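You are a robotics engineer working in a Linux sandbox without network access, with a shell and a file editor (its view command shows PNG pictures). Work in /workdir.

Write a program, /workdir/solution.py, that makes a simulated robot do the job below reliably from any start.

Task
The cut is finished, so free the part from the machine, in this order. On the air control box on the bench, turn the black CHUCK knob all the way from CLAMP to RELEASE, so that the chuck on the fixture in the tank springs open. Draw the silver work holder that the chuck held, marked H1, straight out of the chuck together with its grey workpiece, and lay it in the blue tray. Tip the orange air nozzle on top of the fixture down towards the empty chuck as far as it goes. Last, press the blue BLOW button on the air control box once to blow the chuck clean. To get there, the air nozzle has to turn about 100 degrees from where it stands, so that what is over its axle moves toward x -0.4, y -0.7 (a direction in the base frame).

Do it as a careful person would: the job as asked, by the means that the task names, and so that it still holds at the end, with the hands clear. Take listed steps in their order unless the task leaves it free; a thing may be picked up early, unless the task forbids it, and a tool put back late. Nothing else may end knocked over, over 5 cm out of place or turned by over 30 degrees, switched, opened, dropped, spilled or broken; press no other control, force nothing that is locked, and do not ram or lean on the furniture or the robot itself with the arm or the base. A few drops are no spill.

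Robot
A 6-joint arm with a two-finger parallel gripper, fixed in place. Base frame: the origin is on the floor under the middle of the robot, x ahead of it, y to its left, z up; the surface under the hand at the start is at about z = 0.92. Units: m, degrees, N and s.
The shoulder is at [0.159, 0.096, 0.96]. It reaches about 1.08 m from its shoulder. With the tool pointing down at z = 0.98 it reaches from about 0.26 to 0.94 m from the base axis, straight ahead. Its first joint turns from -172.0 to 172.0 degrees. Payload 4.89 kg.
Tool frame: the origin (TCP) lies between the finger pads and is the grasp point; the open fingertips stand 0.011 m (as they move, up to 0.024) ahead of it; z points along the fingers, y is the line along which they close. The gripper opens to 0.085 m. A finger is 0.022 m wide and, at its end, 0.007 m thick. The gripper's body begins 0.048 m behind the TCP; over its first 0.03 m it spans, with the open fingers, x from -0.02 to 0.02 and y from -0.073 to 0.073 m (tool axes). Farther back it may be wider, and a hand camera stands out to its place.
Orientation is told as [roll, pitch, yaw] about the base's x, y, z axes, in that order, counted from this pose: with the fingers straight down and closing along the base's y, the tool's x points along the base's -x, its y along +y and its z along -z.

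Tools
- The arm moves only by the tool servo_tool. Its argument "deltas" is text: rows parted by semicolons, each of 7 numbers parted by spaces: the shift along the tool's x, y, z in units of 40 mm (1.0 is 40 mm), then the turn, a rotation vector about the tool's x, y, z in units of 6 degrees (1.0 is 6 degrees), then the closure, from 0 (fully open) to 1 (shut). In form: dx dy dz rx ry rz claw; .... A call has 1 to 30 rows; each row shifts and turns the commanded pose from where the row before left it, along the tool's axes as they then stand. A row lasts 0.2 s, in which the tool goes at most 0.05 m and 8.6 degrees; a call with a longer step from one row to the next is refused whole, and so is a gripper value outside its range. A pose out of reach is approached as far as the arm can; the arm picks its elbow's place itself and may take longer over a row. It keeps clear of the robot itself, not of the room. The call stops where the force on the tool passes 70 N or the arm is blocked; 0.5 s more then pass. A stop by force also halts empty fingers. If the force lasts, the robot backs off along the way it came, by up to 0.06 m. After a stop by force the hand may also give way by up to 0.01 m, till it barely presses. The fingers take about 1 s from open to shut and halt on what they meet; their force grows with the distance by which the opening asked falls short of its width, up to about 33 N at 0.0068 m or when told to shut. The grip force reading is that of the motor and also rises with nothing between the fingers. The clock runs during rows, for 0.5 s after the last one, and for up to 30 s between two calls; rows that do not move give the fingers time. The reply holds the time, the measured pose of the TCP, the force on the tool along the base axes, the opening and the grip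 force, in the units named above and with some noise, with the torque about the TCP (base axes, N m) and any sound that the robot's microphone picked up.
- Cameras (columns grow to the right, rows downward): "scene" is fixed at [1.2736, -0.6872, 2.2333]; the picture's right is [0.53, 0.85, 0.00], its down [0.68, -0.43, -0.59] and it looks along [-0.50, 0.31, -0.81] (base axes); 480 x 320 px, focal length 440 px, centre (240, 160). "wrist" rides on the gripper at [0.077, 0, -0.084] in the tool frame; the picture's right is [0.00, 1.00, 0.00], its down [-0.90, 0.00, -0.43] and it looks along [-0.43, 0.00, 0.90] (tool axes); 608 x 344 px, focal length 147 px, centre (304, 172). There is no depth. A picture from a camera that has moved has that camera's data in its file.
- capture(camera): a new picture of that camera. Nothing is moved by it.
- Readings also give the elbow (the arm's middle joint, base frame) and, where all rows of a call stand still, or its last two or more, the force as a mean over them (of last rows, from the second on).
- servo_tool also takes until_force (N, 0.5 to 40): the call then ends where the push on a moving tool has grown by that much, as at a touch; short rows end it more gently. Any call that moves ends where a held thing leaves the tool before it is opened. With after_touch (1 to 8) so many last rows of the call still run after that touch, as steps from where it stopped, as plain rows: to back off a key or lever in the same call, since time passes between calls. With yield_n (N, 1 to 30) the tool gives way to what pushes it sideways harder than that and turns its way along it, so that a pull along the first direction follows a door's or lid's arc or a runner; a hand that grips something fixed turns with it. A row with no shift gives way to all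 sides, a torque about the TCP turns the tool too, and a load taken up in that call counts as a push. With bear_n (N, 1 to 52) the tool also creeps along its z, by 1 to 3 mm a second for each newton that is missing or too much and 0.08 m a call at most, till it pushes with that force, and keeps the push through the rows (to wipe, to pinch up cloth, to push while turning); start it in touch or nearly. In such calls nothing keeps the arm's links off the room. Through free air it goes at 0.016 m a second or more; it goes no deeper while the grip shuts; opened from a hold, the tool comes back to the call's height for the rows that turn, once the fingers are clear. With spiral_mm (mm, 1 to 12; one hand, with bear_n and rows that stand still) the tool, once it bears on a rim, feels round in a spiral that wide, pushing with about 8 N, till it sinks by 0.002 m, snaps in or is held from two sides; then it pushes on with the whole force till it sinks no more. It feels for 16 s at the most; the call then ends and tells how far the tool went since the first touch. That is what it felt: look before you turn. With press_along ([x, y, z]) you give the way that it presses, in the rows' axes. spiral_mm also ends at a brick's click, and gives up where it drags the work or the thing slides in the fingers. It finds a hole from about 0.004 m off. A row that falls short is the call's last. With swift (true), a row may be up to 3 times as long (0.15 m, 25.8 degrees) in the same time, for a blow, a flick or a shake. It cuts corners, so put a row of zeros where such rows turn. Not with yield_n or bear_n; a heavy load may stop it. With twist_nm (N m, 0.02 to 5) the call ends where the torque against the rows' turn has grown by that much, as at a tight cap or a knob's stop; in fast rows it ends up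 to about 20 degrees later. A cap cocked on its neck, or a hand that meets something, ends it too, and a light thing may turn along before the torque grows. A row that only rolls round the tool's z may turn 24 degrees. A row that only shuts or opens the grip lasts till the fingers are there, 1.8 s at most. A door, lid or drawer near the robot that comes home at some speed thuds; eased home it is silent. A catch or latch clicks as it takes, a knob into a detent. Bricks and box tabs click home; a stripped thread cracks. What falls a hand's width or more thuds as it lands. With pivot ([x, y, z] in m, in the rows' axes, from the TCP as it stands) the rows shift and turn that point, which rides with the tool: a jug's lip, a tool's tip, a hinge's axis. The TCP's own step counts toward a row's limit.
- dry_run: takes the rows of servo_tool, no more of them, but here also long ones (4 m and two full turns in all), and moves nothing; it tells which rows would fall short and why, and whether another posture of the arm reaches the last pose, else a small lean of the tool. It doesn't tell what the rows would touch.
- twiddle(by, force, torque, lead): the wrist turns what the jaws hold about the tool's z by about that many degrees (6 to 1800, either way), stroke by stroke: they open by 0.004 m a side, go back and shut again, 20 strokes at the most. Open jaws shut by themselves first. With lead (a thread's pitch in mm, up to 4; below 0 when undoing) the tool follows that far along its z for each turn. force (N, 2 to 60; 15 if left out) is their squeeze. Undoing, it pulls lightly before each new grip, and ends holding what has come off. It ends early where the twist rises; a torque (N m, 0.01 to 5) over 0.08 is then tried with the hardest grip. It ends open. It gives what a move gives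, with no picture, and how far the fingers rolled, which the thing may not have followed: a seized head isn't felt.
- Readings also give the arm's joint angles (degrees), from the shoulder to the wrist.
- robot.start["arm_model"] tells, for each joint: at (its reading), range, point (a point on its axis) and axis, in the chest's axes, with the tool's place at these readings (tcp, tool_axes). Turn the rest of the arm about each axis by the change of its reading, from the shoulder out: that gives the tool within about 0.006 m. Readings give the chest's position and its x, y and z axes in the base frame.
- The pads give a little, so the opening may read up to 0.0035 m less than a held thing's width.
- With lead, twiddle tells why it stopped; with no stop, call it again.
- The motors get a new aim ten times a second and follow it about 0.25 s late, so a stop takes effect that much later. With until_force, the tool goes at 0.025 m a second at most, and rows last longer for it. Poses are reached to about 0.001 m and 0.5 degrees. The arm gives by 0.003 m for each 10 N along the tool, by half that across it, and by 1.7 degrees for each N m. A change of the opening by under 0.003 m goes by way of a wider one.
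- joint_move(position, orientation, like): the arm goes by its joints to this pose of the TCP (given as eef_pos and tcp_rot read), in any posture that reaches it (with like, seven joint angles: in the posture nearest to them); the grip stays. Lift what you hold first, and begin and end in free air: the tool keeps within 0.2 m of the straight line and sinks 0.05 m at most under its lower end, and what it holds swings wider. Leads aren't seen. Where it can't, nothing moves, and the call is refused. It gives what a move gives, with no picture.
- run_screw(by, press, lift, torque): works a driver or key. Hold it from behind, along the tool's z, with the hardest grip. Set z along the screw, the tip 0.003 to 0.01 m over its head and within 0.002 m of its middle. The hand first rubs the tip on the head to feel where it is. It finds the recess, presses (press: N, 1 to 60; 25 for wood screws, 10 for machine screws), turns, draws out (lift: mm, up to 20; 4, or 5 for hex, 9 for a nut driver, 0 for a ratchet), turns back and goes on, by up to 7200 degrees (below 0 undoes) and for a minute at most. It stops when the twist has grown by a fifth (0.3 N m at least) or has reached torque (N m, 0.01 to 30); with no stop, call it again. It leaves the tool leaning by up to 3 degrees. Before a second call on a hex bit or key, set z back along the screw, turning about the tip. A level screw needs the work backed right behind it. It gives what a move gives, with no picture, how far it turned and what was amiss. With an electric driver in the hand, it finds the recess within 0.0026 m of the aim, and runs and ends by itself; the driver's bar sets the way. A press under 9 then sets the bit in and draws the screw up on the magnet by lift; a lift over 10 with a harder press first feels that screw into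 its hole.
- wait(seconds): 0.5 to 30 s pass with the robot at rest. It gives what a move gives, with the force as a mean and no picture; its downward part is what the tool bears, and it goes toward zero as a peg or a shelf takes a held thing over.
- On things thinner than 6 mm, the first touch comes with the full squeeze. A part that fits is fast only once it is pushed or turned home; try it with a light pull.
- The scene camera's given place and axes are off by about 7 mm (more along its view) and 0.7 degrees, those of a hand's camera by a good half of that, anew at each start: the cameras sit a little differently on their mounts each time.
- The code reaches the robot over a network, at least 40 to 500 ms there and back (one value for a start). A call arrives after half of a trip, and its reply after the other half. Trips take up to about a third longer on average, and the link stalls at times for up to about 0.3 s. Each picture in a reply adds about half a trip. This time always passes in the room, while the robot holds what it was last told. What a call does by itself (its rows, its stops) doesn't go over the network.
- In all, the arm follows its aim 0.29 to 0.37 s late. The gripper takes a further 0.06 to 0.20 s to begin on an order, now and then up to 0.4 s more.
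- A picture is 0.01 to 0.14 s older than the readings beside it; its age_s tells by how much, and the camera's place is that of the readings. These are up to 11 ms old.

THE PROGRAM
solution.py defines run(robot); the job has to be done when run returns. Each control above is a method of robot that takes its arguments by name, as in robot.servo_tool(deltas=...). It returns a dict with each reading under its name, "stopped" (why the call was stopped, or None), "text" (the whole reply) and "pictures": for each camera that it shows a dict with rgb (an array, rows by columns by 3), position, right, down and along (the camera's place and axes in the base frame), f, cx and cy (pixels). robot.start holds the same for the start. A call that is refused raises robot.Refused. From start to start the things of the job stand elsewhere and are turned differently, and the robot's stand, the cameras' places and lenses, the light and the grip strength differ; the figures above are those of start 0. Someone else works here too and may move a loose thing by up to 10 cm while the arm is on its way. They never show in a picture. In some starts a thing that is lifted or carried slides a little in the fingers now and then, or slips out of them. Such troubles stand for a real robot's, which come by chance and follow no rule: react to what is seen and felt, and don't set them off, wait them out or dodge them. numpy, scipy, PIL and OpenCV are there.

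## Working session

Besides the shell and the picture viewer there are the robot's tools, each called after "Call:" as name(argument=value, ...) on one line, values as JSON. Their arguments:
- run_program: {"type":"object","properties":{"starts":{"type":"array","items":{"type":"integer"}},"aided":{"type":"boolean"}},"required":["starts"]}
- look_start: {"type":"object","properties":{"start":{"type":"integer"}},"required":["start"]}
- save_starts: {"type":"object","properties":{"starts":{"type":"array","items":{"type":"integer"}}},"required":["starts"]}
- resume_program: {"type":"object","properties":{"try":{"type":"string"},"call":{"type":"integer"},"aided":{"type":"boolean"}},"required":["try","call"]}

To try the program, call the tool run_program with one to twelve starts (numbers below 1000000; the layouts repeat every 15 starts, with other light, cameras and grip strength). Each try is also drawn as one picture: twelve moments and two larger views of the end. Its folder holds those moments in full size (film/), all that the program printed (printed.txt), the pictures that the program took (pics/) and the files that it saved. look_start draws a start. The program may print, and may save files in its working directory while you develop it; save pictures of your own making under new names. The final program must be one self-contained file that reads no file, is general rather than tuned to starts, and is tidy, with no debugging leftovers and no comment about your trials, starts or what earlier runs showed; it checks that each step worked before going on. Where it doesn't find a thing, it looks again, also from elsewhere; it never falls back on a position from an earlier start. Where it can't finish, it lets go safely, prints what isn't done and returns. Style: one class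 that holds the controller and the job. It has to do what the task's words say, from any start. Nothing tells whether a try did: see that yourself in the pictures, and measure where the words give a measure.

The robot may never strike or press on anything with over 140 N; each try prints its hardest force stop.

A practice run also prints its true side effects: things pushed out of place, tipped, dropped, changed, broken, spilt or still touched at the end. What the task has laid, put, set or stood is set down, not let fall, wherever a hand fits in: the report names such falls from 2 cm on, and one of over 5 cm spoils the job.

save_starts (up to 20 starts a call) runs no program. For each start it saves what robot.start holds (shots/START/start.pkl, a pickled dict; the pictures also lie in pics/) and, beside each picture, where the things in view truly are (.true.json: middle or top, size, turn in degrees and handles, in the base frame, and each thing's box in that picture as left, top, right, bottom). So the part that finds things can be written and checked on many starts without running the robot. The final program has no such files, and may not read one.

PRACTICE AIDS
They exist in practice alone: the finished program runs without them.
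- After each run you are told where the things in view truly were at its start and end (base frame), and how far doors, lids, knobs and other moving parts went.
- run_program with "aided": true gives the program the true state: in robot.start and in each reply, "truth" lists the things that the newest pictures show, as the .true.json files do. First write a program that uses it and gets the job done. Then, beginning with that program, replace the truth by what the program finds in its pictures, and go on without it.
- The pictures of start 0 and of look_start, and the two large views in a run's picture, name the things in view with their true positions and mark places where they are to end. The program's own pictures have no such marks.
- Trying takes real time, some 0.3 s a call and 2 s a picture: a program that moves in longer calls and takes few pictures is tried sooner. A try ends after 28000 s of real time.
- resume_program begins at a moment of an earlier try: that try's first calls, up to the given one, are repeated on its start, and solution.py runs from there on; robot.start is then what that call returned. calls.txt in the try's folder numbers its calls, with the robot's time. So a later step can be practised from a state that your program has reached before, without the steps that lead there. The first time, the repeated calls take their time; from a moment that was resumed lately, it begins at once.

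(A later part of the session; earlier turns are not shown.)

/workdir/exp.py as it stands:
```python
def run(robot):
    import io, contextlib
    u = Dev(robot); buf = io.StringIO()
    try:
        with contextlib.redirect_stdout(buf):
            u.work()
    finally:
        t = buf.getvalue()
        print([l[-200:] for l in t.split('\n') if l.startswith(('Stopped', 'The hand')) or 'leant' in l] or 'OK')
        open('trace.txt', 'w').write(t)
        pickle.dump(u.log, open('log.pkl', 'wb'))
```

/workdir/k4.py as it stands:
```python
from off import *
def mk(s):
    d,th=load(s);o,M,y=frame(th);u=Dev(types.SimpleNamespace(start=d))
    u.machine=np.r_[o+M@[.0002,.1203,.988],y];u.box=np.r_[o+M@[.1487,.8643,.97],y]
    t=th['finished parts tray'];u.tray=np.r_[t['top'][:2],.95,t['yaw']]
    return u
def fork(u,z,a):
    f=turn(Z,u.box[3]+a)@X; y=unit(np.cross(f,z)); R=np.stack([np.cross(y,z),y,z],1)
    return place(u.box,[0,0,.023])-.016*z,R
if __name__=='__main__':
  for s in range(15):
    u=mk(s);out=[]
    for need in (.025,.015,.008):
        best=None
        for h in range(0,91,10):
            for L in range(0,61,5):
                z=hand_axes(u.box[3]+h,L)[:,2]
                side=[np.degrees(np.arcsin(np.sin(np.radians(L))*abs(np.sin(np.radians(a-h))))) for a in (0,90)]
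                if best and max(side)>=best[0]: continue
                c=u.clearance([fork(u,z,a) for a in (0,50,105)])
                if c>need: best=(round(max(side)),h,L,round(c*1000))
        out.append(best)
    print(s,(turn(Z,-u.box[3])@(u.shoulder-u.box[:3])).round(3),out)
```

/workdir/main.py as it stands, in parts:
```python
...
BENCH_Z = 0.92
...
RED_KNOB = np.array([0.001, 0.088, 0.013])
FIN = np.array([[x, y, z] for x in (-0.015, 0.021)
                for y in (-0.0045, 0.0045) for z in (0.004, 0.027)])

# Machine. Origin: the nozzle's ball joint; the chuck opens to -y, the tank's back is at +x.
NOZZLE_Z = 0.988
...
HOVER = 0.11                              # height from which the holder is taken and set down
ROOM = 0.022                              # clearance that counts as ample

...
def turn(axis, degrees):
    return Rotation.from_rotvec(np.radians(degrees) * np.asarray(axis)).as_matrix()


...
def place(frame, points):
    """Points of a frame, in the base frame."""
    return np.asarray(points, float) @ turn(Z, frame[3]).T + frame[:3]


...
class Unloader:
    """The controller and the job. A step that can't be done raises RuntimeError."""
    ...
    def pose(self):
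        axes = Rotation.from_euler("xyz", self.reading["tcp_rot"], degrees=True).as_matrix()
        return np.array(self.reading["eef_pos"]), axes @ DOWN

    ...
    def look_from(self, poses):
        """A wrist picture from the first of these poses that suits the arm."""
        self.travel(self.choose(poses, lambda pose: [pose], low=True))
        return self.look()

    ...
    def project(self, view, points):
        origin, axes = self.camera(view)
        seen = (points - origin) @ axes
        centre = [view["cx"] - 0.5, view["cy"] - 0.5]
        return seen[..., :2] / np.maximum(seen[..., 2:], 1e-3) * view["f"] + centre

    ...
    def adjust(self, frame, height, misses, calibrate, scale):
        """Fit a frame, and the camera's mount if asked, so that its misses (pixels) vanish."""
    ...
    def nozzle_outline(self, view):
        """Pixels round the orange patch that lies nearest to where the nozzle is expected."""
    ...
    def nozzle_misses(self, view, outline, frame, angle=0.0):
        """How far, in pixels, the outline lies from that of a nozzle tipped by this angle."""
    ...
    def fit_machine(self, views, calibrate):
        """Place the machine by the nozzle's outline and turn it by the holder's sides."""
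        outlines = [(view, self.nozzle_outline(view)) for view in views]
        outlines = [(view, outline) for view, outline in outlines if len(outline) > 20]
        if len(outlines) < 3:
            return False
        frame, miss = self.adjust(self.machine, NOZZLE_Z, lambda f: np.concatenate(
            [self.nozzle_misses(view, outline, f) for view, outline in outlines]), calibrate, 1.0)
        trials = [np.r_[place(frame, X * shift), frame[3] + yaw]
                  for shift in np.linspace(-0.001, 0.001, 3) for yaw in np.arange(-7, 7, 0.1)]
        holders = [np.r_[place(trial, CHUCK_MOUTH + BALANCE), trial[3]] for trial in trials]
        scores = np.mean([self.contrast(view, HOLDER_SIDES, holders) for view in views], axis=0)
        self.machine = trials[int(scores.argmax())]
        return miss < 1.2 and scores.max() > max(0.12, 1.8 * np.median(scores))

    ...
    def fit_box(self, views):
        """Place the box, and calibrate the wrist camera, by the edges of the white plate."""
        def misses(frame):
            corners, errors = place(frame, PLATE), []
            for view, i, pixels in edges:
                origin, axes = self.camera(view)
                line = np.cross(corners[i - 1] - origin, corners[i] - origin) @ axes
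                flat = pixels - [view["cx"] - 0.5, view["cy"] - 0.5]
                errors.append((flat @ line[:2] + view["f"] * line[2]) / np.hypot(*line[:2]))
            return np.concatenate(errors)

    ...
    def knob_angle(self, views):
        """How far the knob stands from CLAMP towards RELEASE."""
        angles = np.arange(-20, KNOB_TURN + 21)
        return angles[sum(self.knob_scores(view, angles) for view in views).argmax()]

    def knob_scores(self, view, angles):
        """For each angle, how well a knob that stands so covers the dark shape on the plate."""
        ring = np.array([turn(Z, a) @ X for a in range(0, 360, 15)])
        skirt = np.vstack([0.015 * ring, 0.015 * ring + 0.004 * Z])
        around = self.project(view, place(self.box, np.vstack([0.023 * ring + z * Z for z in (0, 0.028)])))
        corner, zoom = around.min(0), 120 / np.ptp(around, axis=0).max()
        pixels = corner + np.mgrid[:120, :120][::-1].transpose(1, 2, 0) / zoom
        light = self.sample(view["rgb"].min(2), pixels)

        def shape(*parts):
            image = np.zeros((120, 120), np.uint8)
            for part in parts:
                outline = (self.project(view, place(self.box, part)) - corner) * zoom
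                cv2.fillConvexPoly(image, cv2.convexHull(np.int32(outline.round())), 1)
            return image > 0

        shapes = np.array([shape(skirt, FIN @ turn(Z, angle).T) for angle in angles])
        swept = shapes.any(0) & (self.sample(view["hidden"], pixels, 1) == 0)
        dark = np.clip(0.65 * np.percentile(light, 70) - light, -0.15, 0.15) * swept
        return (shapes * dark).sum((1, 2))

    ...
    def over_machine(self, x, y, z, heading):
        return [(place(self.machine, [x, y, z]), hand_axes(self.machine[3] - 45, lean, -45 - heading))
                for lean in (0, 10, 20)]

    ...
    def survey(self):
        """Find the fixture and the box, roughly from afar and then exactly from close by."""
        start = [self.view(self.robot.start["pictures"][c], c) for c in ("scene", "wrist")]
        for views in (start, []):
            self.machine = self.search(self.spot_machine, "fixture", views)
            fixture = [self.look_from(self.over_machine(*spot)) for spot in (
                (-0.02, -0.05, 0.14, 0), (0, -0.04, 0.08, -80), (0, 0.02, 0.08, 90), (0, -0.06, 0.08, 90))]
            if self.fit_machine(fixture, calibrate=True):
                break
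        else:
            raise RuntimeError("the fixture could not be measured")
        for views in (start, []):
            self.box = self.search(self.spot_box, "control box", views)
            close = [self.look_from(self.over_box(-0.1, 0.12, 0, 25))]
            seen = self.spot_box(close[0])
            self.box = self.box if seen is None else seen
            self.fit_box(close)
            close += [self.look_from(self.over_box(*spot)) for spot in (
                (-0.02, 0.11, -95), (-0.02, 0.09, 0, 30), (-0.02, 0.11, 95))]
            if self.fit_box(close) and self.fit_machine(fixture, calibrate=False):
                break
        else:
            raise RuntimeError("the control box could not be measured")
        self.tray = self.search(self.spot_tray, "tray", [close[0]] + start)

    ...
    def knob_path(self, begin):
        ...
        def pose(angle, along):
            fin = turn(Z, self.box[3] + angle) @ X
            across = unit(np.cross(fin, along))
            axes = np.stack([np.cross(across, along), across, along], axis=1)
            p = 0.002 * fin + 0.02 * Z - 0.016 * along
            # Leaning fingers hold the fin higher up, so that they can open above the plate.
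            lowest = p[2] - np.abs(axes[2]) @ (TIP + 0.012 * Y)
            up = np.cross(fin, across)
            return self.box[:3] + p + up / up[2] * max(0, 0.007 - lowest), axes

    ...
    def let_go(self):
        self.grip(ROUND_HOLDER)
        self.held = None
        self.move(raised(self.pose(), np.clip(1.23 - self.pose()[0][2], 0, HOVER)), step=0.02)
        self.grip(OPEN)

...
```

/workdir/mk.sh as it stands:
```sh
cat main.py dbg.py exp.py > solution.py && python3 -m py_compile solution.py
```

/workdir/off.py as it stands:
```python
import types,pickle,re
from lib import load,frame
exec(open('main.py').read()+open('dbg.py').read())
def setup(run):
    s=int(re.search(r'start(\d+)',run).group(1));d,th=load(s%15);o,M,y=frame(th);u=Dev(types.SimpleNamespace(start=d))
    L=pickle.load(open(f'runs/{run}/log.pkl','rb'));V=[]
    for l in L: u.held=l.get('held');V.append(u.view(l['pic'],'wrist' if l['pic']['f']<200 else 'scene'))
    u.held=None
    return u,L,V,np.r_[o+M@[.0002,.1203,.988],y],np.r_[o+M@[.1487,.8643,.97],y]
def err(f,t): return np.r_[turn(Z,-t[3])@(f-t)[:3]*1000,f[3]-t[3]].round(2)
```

```bash
cd /workdir && python3 - <<'E'
from off import *
u,L,V,tm,tb=setup('015_start113')
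u.mount=L[-1]['mount'];u.box=L[-1]['box']
ims=[]
for i in (5,6,7,8):
    v=V[i];c=u.project(v,place(u.box,[0,0,.012]));k=10
    M=np.array([[k,0,250-k*c[0]],[0,k,250-k*c[1]]]);im=cv2.warpAffine((np.clip(v['rgb'],0,1)**.45*255).astype(np.uint8),M,(500,500),flags=cv2.INTER_CUBIC)
    for z,col in ((0,(255,0,0)),(.008,(0,255,0))):
        ring=np.array([turn(Z,a)@X*.015+z*Z for a in range(0,360,10)])
        for p in (u.project(v,place(u.box,ring))-c)*k+250: cv2.circle(im,tuple(int(x) for x in p),1,col,-1)
    ims.append(im)
cv2.imwrite('/tmp/a.png',np.vstack([np.hstack(ims[:2]),np.hstack(ims[2:])])[:,:,::-1])
E
head -32 runs/015_start106/trace.txt | cut -c1-120; head -22 runs/015_start118/trace.txt | cut -c1-120
```

```text
4.3 [-18.6, -49.8, 141.8] e [1.4, 0.2, 1.8] 0.1 lean 0 cl 90 F [0.3, -0.3, 0.2] Tz -0.02 w 0.0854 0.1
    pic 0
7.8 [-0.7, -40.4, 79.7] e [-0.7, -0.4, -0.3] 0.3 lean 0 cl 92 F [-0.2, 0.0, -0.2] Tz -0.05 w 0.0854 0.1
    pic 1
16.5 [1.6, 19.9, 79.9] e [1.6, -0.1, -0.1] 0.1 lean 0 cl 78 F [0.7, -0.1, -0.6] Tz 0.02 w 0.0854 0.0
    pic 2
18.4 [0.0, -60.2, 78.1] e [0.0, -0.2, -1.9] 0.1 lean 0 cl 90 F [-0.1, -0.5, 0.0] Tz -0.03 w 0.0854 0.0
    pic 3
    fit_machine False [  0.4005  -0.5884   0.9897 -44.9259]
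30.8 [-306.3, 527.6, 310.0] e [-3.7, -1.6, -0.4] 0.8 lean 0 cl 41 F [-0.4, 0.7, -0.1] Tz 0.01 w 0.0854 0.1
    pic 4
35.9 [-24.2, -49.8, 139.8] e [-4.2, 0.2, -0.2] 0.5 lean 0 cl 94 F [0.5, -0.2, -0.1] Tz 0.03 w 0.0854 0.0
    pic 5
39.3 [0.4, -41.4, 78.6] e [0.4, -1.4, -1.4] 0.2 lean 0 cl 93 F [-0.0, -0.0, -0.1] Tz -0.01 w 0.0854 0.0
    pic 6
48.1 [0.5, 17.8, 81.0] e [0.5, -2.2, 1.0] 0.3 lean 0 cl 78 F [0.3, -0.0, -0.4] Tz 0.0 w 0.0854 0.1
    pic 7
52.0 [-0.8, -56.5, 79.9] e [-0.8, 3.5, -0.1] 0.4 lean 0 cl 78 F [0.6, -0.1, -0.3] Tz -0.01 w 0.0854 0.0
    pic 8
    fit_machine True [  0.413   -0.5844   0.9875 -44.7388]
61.0 [-98.1, -1.6, 118.8] e [1.9, -1.6, -1.2] 0.4 lean 25 cl 28 F [0.5, 0.5, 0.2] Tz 0.01 w 0.0854 0.0
    pic 9
    fit_box True [  1.0435  -0.1625   0.9702 -44.6397]
70.6 [-18.7, -1.7, 108.6] e [1.3, -1.7, -1.4] 0.3 lean 40 cl 24 F [0.9, 0.1, 0.6] Tz 0.02 w 0.0854 0.0
    pic 10
80.0 [-23.1, 1.9, 92.1] e [-3.1, 1.9, 2.1] 0.1 lean 40 cl 28 F [0.5, 0.5, 0.3] Tz -0.01 w 0.0854 0.0
    pic 11
89.5 [-16.8, 0.5, 109.6] e [3.2, 0.5, -0.4] 0.2 lean 40 cl 24 F [0.6, 0.3, 0.3] Tz -0.01 w 0.0854 0.1
    pic 12
    fit_box True [  1.0432  -0.164    0.9702 -44.9921]
    fit_machine True [  0.4131  -0.5845   0.9874 -44.9471]
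    FIT [  0.4131  -0.5845   0.9874 -44.9471] [  1.0432  -0.164    0.9702 -44.9921] [ 0.0017  0.0019 -0.0046 -0.3317 -0.
6.3 [-22.6, -46.0, 141.3] e [-2.6, 4.0, 1.3] 0.1 lean 0 cl 30 F [0.4, 0.0, -0.4] Tz -0.02 w 0.0854 0.0
    pic 0
10.8 [2.3, -43.4, 78.0] e [2.3, -3.4, -2.0] 0.2 lean 0 cl 93 F [0.1, -0.1, -0.0] Tz -0.01 w 0.0854 0.0
    pic 1
20.8 [2.7, 20.0, 81.0] e [2.7, 0.0, 1.0] 0.2 lean 0 cl 62 F [0.4, -0.1, -0.2] Tz -0.02 w 0.0854 0.0
    pic 2
25.7 [-0.5, -59.2, 78.3] e [-0.5, 0.8, -1.7] 0.2 lean 0 cl 57 F [0.1, -0.3, -0.5] Tz -0.01 w 0.0854 0.1
    pic 3
    fit_machine True [ 0.6552 -0.0717  0.9881  0.3033]
36.2 [-99.2, -0.7, 121.6] e [0.8, -0.7, 1.6] 0.2 lean 25 cl 22 F [0.6, 0.6, 0.4] Tz -0.02 w 0.0854 0.0
    pic 4
    fit_box True [0.8052 0.6712 0.9696 0.2568]
46.8 [-22.0, 0.4, 111.8] e [-2.0, 0.4, 1.8] 0.2 lean 45 cl 24 F [0.7, 0.4, 0.6] Tz 0.02 w 0.0854 0.1
    pic 5
57.6 [-19.2, -2.7, 85.5] e [0.8, -2.7, -4.5] 0.2 lean 40 cl 24 F [0.5, 0.7, 0.3] Tz 0.0 w 0.0854 0.0
    pic 6
68.9 [-18.0, 2.0, 113.1] e [2.0, 2.0, 3.1] 0.2 lean 45 cl 24 F [0.6, 0.3, 0.3] Tz 0.01 w 0.0854 0.0
    pic 7
    fit_box True [0.805  0.6709 0.9697 0.0104]
    fit_machine True [ 0.6553 -0.0715  0.9875  0.23  ]
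    FIT [ 0.6553 -0.0715  0.9875  0.23  ] [0.805  0.6709 0.9697 0.0104] [-0.0049 -0.003  -0.0007 -0.1513  0.13    0.316 
80.4 [-10.1, -1.6, 93.9] e [-0.1, 1.3, -0.5] 0.3 lean 50 cl 22 F [0.5, 0.5, 0.4] Tz 0.02 w 0.0854 0.1
```

View /tmp/a.png

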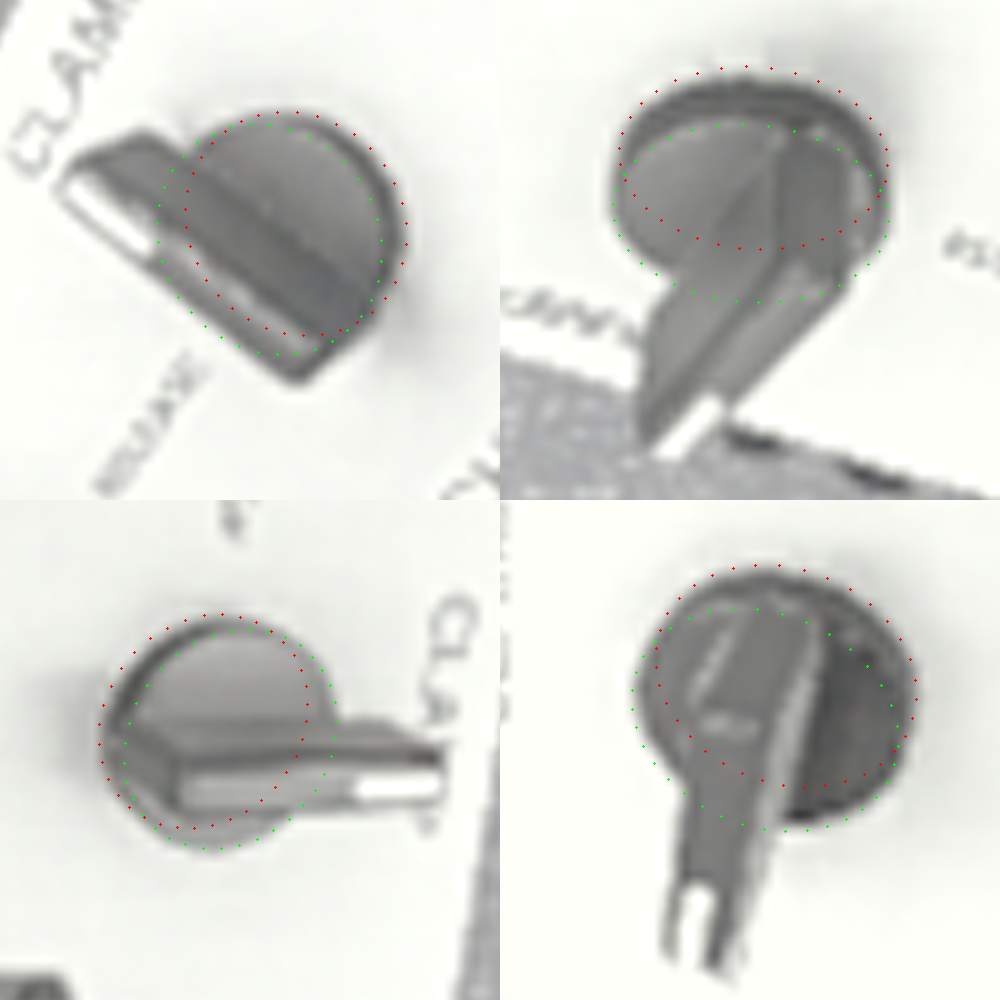

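```bash
cd /workdir && python3 - <<'E'
s=open('main.py').read()
s=s.replace('''FIN = np.array([[x, y, z] for x in (-0.015, 0.021)
                for y in (-0.0045, 0.0045) for z in (0.004, 0.027)])
''','''SKIRT_RADIUS, SKIRT_HEIGHT = 0.0145, 0.008
FIN = np.array([[x, y, z] for x in (-0.013, 0.021)
                for y in (-0.0045, 0.0045) for z in (SKIRT_HEIGHT, 0.026)])
''')
s=s.replace("skirt = np.vstack([0.015 * ring, 0.015 * ring + 0.004 * Z])","skirt = np.vstack([SKIRT_RADIUS * ring + z * Z for z in (0, SKIRT_HEIGHT)])")
s=s.replace("p = 0.002 * fin + 0.02 * Z - 0.016 * along","p = 0.001 * fin + 0.022 * Z - 0.0145 * along")
s=s.replace("so that they can open above the plate.","so that they can open above the skirt.")
s=s.replace("max(0, 0.007 - lowest), axes","max(0, SKIRT_HEIGHT + 0.003 - lowest), axes")
open('main.py','w').write(s)
E
python3 - <<'E'
from off import *
u,L,V,tm,tb=setup('015_start113')
u.mount=L[-1]['mount'];u.box=L[-1]['box']
ims=[]
for i in (5,6,7,8):
    v=V[i];c=u.project(v,place(u.box,[0,0,.012]));k=7
    M=np.array([[k,0,175-k*c[0]],[0,k,175-k*c[1]]]);im=cv2.warpAffine((np.clip(v['rgb'],0,1)**.45*255).astype(np.uint8),M,(350,350),flags=cv2.INTER_CUBIC)
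    for p in (u.project(v,place(u.box,FIN@turn(Z,90*(i==8)).T))-c)*k+175: cv2.circle(im,tuple(int(x) for x in p),2,(255,0,0),-1)
    ims.append(im)
print([u.knob_angle([V[i]]) for i in (5,6,7,8,9)])
u,L,V,tm,tb=setup('015_start106')
u.machine=L[0]['machine'];print(u.machine,tm)
for i in (0,1,2,3,5,6,7,8):
    v=V[i];c=u.project(v,tm[:3]);k=4
    M=np.array([[k,0,175-k*c[0]],[0,k,175-k*c[1]]]);im=cv2.warpAffine((np.clip(v['rgb'],0,1)*255).astype(np.uint8),M,(350,350),flags=cv2.INTER_CUBIC)
    for p in (u.nozzle_outline(v)-c)*k+175: cv2.circle(im,tuple(int(x) for x in p),1,(0,255,0),-1)
    ims.append(im)
cv2.imwrite('/tmp/a.png',np.vstack([np.hstack(ims[i:i+4]) for i in (0,4,8)])[:,:,::-1])
for k in range(3): u.fit_machine(V[:4],True);print(u.mount)
E
```

```text
    knob 2 2
    knob 3 3
    knob -2 -2
    knob 90 90
    knob 90 90
[np.int64(2), np.int64(3), np.int64(-2), np.int64(90), np.int64(90)]
[  0.3969  -0.5751   0.988  -50.    ] [  0.4122  -0.5861   0.988  -45.    ]
    fit_machine False [  0.4005  -0.5884   0.9897 -44.9259]
[ 0.0072  0.0033  0.0187  0.6858 -0.5806  0.5593]
    fit_machine True [  0.4067  -0.5814   0.9875 -44.5042]
[ 0.0073  0.0031 -0.0034  0.7977 -0.4411 -0.1993]
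    fit_machine True [  0.4122  -0.5842   0.9878 -44.4404]
[ 0.0001  0.0015 -0.0014 -0.307  -0.065  -0.2267]
```

View /tmp/a.png

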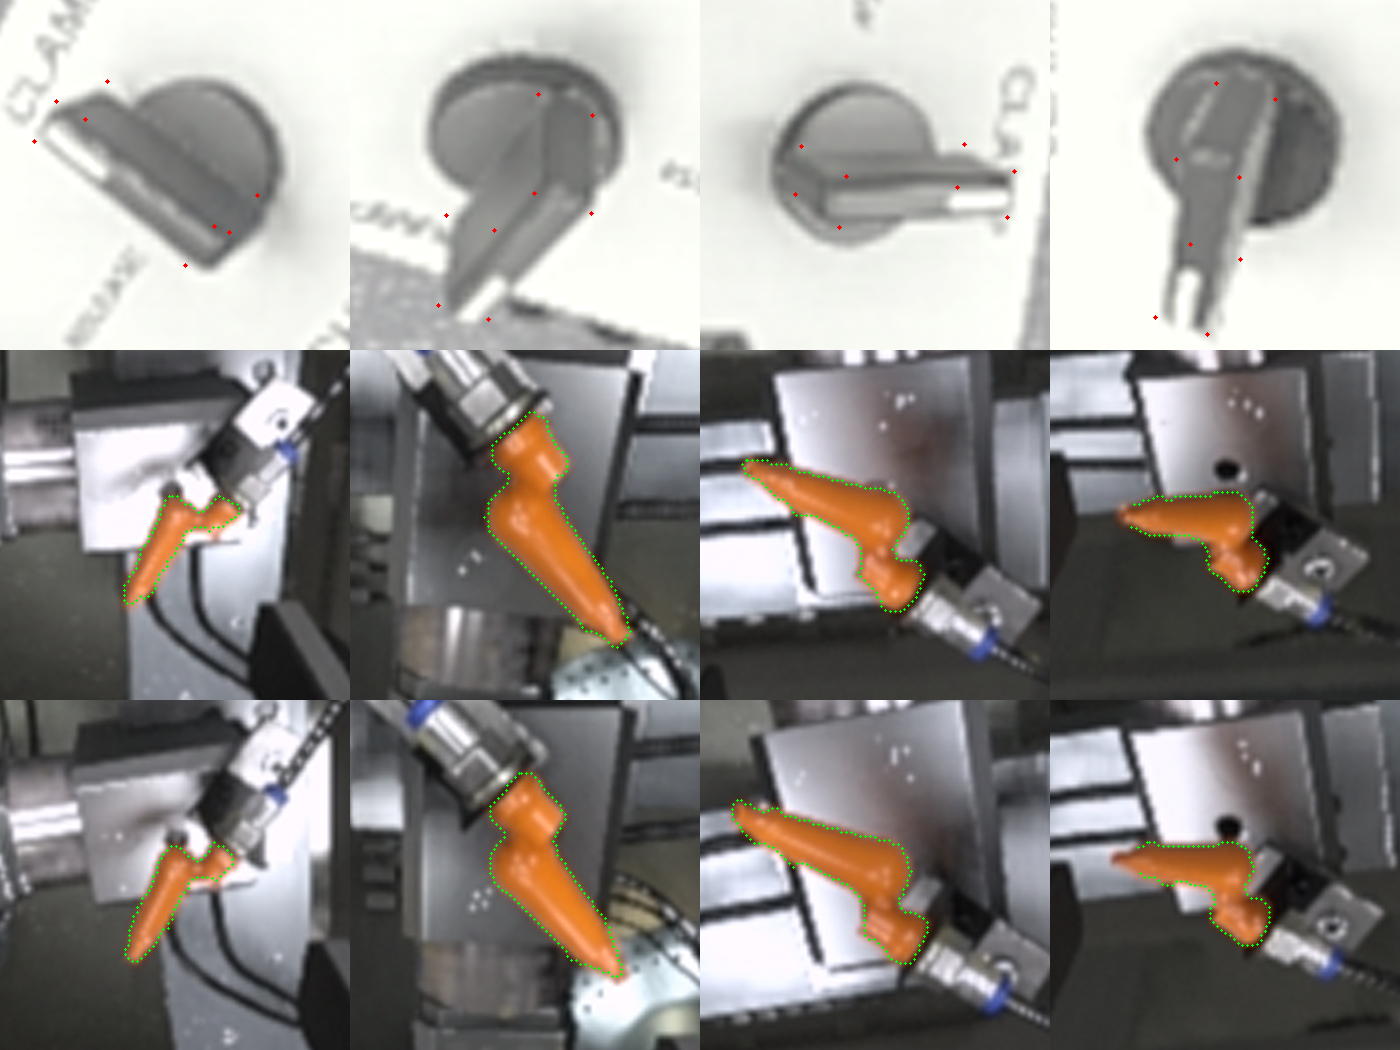

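```bash
cd /workdir && python3 - <<'E'
s=open('main.py').read()
s=s.replace("for x in (-0.013, 0.021)","for x in (-0.015, 0.021)")
s=s.replace('''        outlines = [(view, self.nozzle_outline(view)) for view in views]
''','''        def misses(frame):
            return np.concatenate([self.nozzle_misses(*seen, frame) for seen in outlines])

        outlines = [(view, self.nozzle_outline(view)) for view in views]
''')
s=s.replace('''        frame, miss = self.adjust(self.machine, NOZZLE_Z, lambda f: np.concatenate(
            [self.nozzle_misses(view, outline, f) for view, outline in outlines]), calibrate, 1.0)
''','''        frame = self.machine
        for scale, free in ((30, False), (3, calibrate), (1, calibrate)):
            frame, miss = self.adjust(frame, NOZZLE_Z, misses, free, scale)
''')
open('main.py','w').write(s)
E
cat > t4.py <<'E'
from off import *
import glob,sys,time
from multiprocessing import Pool
def one(d):
    u,L,V,tm,tb=setup(d[5:]);rng=np.random.default_rng(1);out=[]
    adj=u.adjust;ms=[]
    def a(*x):
        r=adj(*x);ms.append(r[1]);return r
    u.adjust=a;t=time.time()
    for k in range(6):
        u.mount=np.zeros(6);u.machine=tm+np.r_[turn(Z,60*k)@X*.03,rng.uniform(-8,8)]
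        ok=Unloader.fit_machine(u,V[:4],True);out.append(np.r_[ok,err(u.machine,tm),ms[-1]])
    out=np.array(out)
    return d[5:],err(L[0]['machine'],tm).round(),out.min(0).round(1),out.max(0).round(2),round((time.time()-t)/6,1)
with Pool(2) as P:
    for r in P.map(one,[d for d in sorted(glob.glob('runs/01[1235]_*')) if d!='runs/012_start12']): print(*r)
E
python3 t4.py
```

```text
011_start1 [ 7. -2.  0. -3.] [ 1.   0.2  1.4 -0.1  0.1  0.4] [ 1.    0.16  1.43 -0.06  0.09  0.44] 0.5
011_start2 [ 2.  8.  0. -1.] [ 1.  -0.7  1.   0.5  0.2  0.4] [ 1.   -0.73  0.99  0.53  0.2   0.43] 0.4
011_start3 [12.  9.  0. -4.] [ 1.  -0.5  1.2  0.5 -0.1  0.5] [ 1.   -0.46  1.24  0.49 -0.11  0.45] 0.5
011_start4 [-2. 14.  0. -5.] [ 1.  -0.6  1.6  0.  -0.1  0.4] [ 1.   -0.57  1.58  0.02 -0.06  0.38] 0.4
011_start5 [12.  0.  0. -2.] [ 1.  -0.3  1.3  0.7 -0.1  0.4] [ 1.   -0.33  1.27  0.67 -0.08  0.43] 0.4
011_start6 [-15.  18.   0.  -4.] [ 1.  -0.6  1.2 -0.1  0.3  0.3] [ 1.   -0.63  1.22 -0.1   0.33  0.34] 0.4
011_start7 [27. -3.  0. -3.] [ 1.  -0.4  1.  -0.4 -0.1  0.5] [ 1.   -0.37  0.99 -0.37 -0.06  0.46] 0.6
012_start10 [-3. -0.  0. -5.] [ 1.  -0.4  0.7  0.1 -0.2  0.4] [ 1.   -0.43  0.69  0.09 -0.16  0.43] 0.5
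012_start11 [ 7. 18.  0.  0.] [ 1.   0.   0.7  0.4 -0.2  0.4] [ 1.    0.03  0.73  0.37 -0.18  0.43] 0.5
012_start13 [ 3.  7.  0. -2.] [ 1.  -0.5  0.6 -0.6  0.2  0.4] [ 1.   -0.49  0.62 -0.64  0.19  0.43] 0.5
012_start14 [ 2. -2.  0. -3.] [ 1.  -1.   1.3 -0.2  0.1  0.5] [ 1.   -0.97  1.28 -0.21  0.08  0.54] 0.6
012_start6 [-15.  18.   0.  -4.] [ 1.  -0.6  1.2 -0.1  0.3  0.3] [ 1.   -0.63  1.22 -0.1   0.33  0.34] 0.5
012_start8 [-5.  4.  0. -3.] [ 1.  -0.4  0.8 -0.1  0.   0.4] [ 1.   -0.38  0.77 -0.07  0.05  0.43] 0.5
012_start9 [ -8. -14.   0.  -3.] [ 1.  -0.9  0.3 -0.7  0.2  0.4] [ 1.   -0.89  0.3  -0.71  0.18  0.38] 0.5
013_start108 [10. 22.  0. -4.] [ 1.  -0.5  1.3 -0.3 -0.1  0.4] [ 1.   -0.52  1.3  -0.33 -0.14  0.36] 0.4
013_start109 [-5. -0.  0. -1.] [ 1.  -0.8  1.  -0.6  0.2  0.3] [ 1.   -0.78  1.05 -0.55  0.24  0.31] 0.5
013_start114 [19. 23.  0. -1.] [ 1.   0.   1.1  0.1 -0.3  0.4] [ 1.    0.02  1.08  0.14 -0.34  0.36] 0.5
013_start115 [ 1. -5.  0. -1.] [ 1.  -0.6  0.6 -0.4  0.   0.3] [ 1.   -0.65  0.62 -0.4   0.02  0.33] 0.5
013_start117 [ 3.  0.  0. -3.] [ 1.  -0.3  1.1  0.4 -0.1  0.6] [ 1.   -0.31  1.09  0.45 -0.12  0.6 ] 0.6
013_start118 [-24. -27.   0.  -6.] [ 1.  -1.1  0.4  0.1  0.3  0.4] [ 1.   -1.06  0.45  0.13  0.27  0.4 ] 0.6
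015_start106 [-19.  -3.   0.  -5.] [ 1.  -1.3  1.4 -0.2  0.6  0.5] [ 1.   -1.31  1.36 -0.21  0.55  0.53] 0.4
015_start110 [ 3.  0.  0. -4.] [ 1.  -0.5  0.5 -0.4 -0.2  0.4] [ 1.   -0.54  0.51 -0.4  -0.16  0.41] 0.5
015_start113 [ -7. -10.   0.  -3.] [ 1.  -1.   0.4  0.3  0.4  0.5] [ 1.   -0.95  0.38  0.29  0.39  0.48] 0.5
015_start118 [-24. -27.   0.  -6.] [ 1.  -1.1  1.   0.1  0.3  0.4] [ 1.   -1.07  1.    0.08  0.29  0.41] 0.5
015_start133 [14.  8.  0. -2.] [ 1.  -0.7  0.8  0.1  0.1  0.5] [ 1.   -0.73  0.78  0.1   0.07  0.47] 0.5
```

```bash
cd /workdir && python3 - <<'E'
s=open('main.py').read()
s=s.replace("        if len(outlines) < 3:\n","        if len(outlines) < min(3, len(views)):\n")
s=s.replace("return miss < 1.2 and","return miss < 1.0 and")
s=s.replace('''            fixture = [self.look_from(self.over_machine(*spot)) for spot in (
                (-0.02, -0.05, 0.14, 0), (0, -0.04, 0.08, -80), (0, 0.02, 0.08, 90), (0, -0.06, 0.08, 90))]
            if self.fit_machine(fixture, calibrate=True):
''','''            fixture = [self.look_from(self.over_machine(-0.02, -0.05, 0.14, 0))]
            self.fit_machine(fixture, calibrate=False)
            fixture += [self.look_from(self.over_machine(*spot)) for spot in (
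                (0, -0.04, 0.08, -80), (0, 0.02, 0.08, 90), (0, -0.06, 0.08, 90))]
            if self.fit_machine(fixture, calibrate=True):
''')
s=s.replace("np.clip(1.23 - self.pose()[0][2], 0, HOVER)","np.clip(FREE_Z - self.pose()[0][2], 0, HOVER)")
s=s.replace("ROOM = 0.022 ","FREE_Z = BENCH_Z + 0.15                   # the hand is over all that stands on the bench\nROOM = 0.022 ")
open('main.py','w').write(s)
E
sed 's/V\[:4\],True/V[:1],False/' t4.py > t5.py; python3 t5.py | cut -d']' -f2-3
```

```text
 [ 1.   1.2  1.1 -0.   0.   0.4] [ 1.    1.24  1.06 -0.03  0.05  0.37
 [ 1.  -1.   0.8  0.4 -0.   0.4] [ 1.   -1.04  0.8   0.38 -0.03  0.36
 [ 1.  -1.7 -0.2  1.1  0.2  0.4] [ 1.   -1.73 -0.25  1.11  0.18  0.44
 [ 1.  -4.5  0.2 -0.   0.   0.4] [ 1.   -4.48  0.16 -0.04  0.13  0.36
 [ 1.  -0.8  1.1  0.4  0.1  0.3] [ 1.   -0.79  1.13  0.42  0.11  0.33
 [ 1.  -1.9  0.5 -0.6 -0.1  0.4] [ 1.   -1.87  0.64 -0.36  0.    0.39
 [ 1.  -3.2  6.2 -0.2 -0.2  0.3] [ 1.   -3.2   6.2  -0.1  -0.19  0.33
 [ 1.  -1.4  5.8 -0.2 -0.6  0.3] [ 1.   -1.4   5.85 -0.19 -0.56  0.33
 [ 1.  -1.1 -0.4  0.3  0.1  0.4] [ 1.   -1.13 -0.39  0.26  0.13  0.43
 [ 1.  -0.7 -3.6 -0.3  0.2  0.4] [ 1.   -0.68 -3.64 -0.31  0.21  0.39
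 [ 1.   2.1  3.  -0.1  0.6  0.3] [ 1.    2.13  3.03 -0.09  0.62  0.34
 [ 1.  -1.9  0.5 -0.6 -0.1  0.4] [ 1.   -1.87  0.64 -0.36  0.    0.39
 [ 1.   1.5  0.  -0.1  0.   0.4] [ 1.    1.54  0.05 -0.11  0.03  0.41
 [ 1.  -1.4 -0.1 -0.2  0.8  0.4] [ 1.   -1.41 -0.13 -0.17  0.78  0.38
 [ 1.  -3.4 -1.9 -0.1  0.4  0.4] [ 1.   -3.42 -1.89 -0.14  0.38  0.37
 [ 1.  -1.7 -4.  -0.4  0.   0.3] [ 1.   -1.69 -3.99 -0.41  0.04  0.32
 [ 1.   0.4 -2.4 -0.1 -0.   0.3] [ 1.    0.44 -2.38 -0.1  -0.    0.33
 [ 1.   0.2 -4.2 -0.1 -0.6  0.3] [ 1.    0.16 -4.15 -0.08 -0.6   0.33
 [ 1.  -1.3 -0.9  0.6 -0.1  0.4] [ 1.   -1.31 -0.87  0.63 -0.12  0.38
 [ 1.   0.9  4.2 -0.   0.4  0.4] [1.   0.98 4.35 0.02 0.48 0.4 
 [ 1.  -5.1  1.2 -0.   0.4  0.4] [ 1.   -5.07  1.16 -0.    0.41  0.37
 [ 1.  -1.6 -3.7 -0.4 -0.4  0.5] [ 1.   -1.55 -2.97  0.38 -0.25  0.47
 [ 1.   0.4  1.8 -0.   0.4  0.4] [ 1.    0.43  1.76 -0.03  0.45  0.35
 [ 1.   0.9  4.2 -0.   0.4  0.4] [1.   0.98 4.35 0.02 0.48 0.4 
 [ 1.  -0.3 -5.9  0.5  0.5  0.5] [ 1.   -0.29 -5.92  0.47  0.46  0.49
```

```bash
cd /workdir && python3 fake.py 1 | cut -c1-112 && sh mk.sh
```

```text
0 {'survey': 25, 'turn_k': 17, 'draw_h': 29, 'lay_ho': 49, 'tip_no': 40, 'press_': 54, 'withdr': 58} 491 (array(
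1 {'survey': 24, 'turn_k': 20, 'draw_h': 29, 'lay_ho': 60, 'tip_no': 37, 'press_': 17, 'withdr': 23} 502 (array(
2 {'survey': 23, 'turn_k': 17, 'draw_h': 29, 'lay_ho': 28, 'tip_no': 34, 'press_': 23, 'withdr': 28} 494 (array(
3 {'survey': 18, 'turn_k': 16, 'draw_h': 30, 'lay_ho': 55, 'tip_no': 37, 'press_': 60, 'withdr': 63} 487 (array(
4 {'survey': 34, 'turn_k': 27, 'draw_h': 23, 'lay_ho': 27, 'tip_no': 14, 'press_': 53, 'withdr': 78} 425 (array(
5 {'survey': 23, 'turn_k': 19, 'draw_h': 30, 'lay_ho': 60, 'tip_no': 42, 'press_': 17, 'withdr': 22} 519 (array(
6 {'survey': 23, 'turn_k': 15, 'draw_h': 25, 'lay_ho': 34, 'tip_no': 33, 'press_': 65, 'withdr': 68} 479 (array(
7 {'survey': 26, 'turn_k': 21, 'draw_h': 31, 'lay_ho': 23, 'tip_no': 36, 'press_': 19, 'withdr': 24} 506 (array(
8 {'survey': 25, 'turn_k': 15, 'draw_h': 32, 'lay_ho': 27, 'tip_no': 35, 'press_': 16, 'withdr': 21} 470 (array(
9 {'survey': 38, 'turn_k': 31, 'draw_h': 23, 'lay_ho': 53, 'tip_no': 31, 'press_': 78, 'withdr': 78} 435 (array(
10 {'survey': 30, 'turn_k': 17, 'draw_h': 23, 'lay_ho': 35, 'tip_no': 33, 'press_': 72, 'withdr': 78} 438 (array
11 {'survey': 23, 'turn_k': 15, 'draw_h': 25, 'lay_ho': 34, 'tip_no': 33, 'press_': 65, 'withdr': 68} 476 (array
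12 {'survey': 19, 'turn_k': 17, 'draw_h': 31, 'lay_ho': 49, 'tip_no': 41, 'press_': 16, 'withdr': 21} 514 (array
13 {'survey': 23, 'turn_k': 17, 'draw_h': 31, 'lay_ho': 40, 'tip_no': 45, 'press_': 19, 'withdr': 24} 505 (array
14 {'survey': 25, 'turn_k': 15, 'draw_h': 32, 'lay_ho': 60, 'tip_no': 39, 'press_': 16, 'withdr': 21} 512 (array
```

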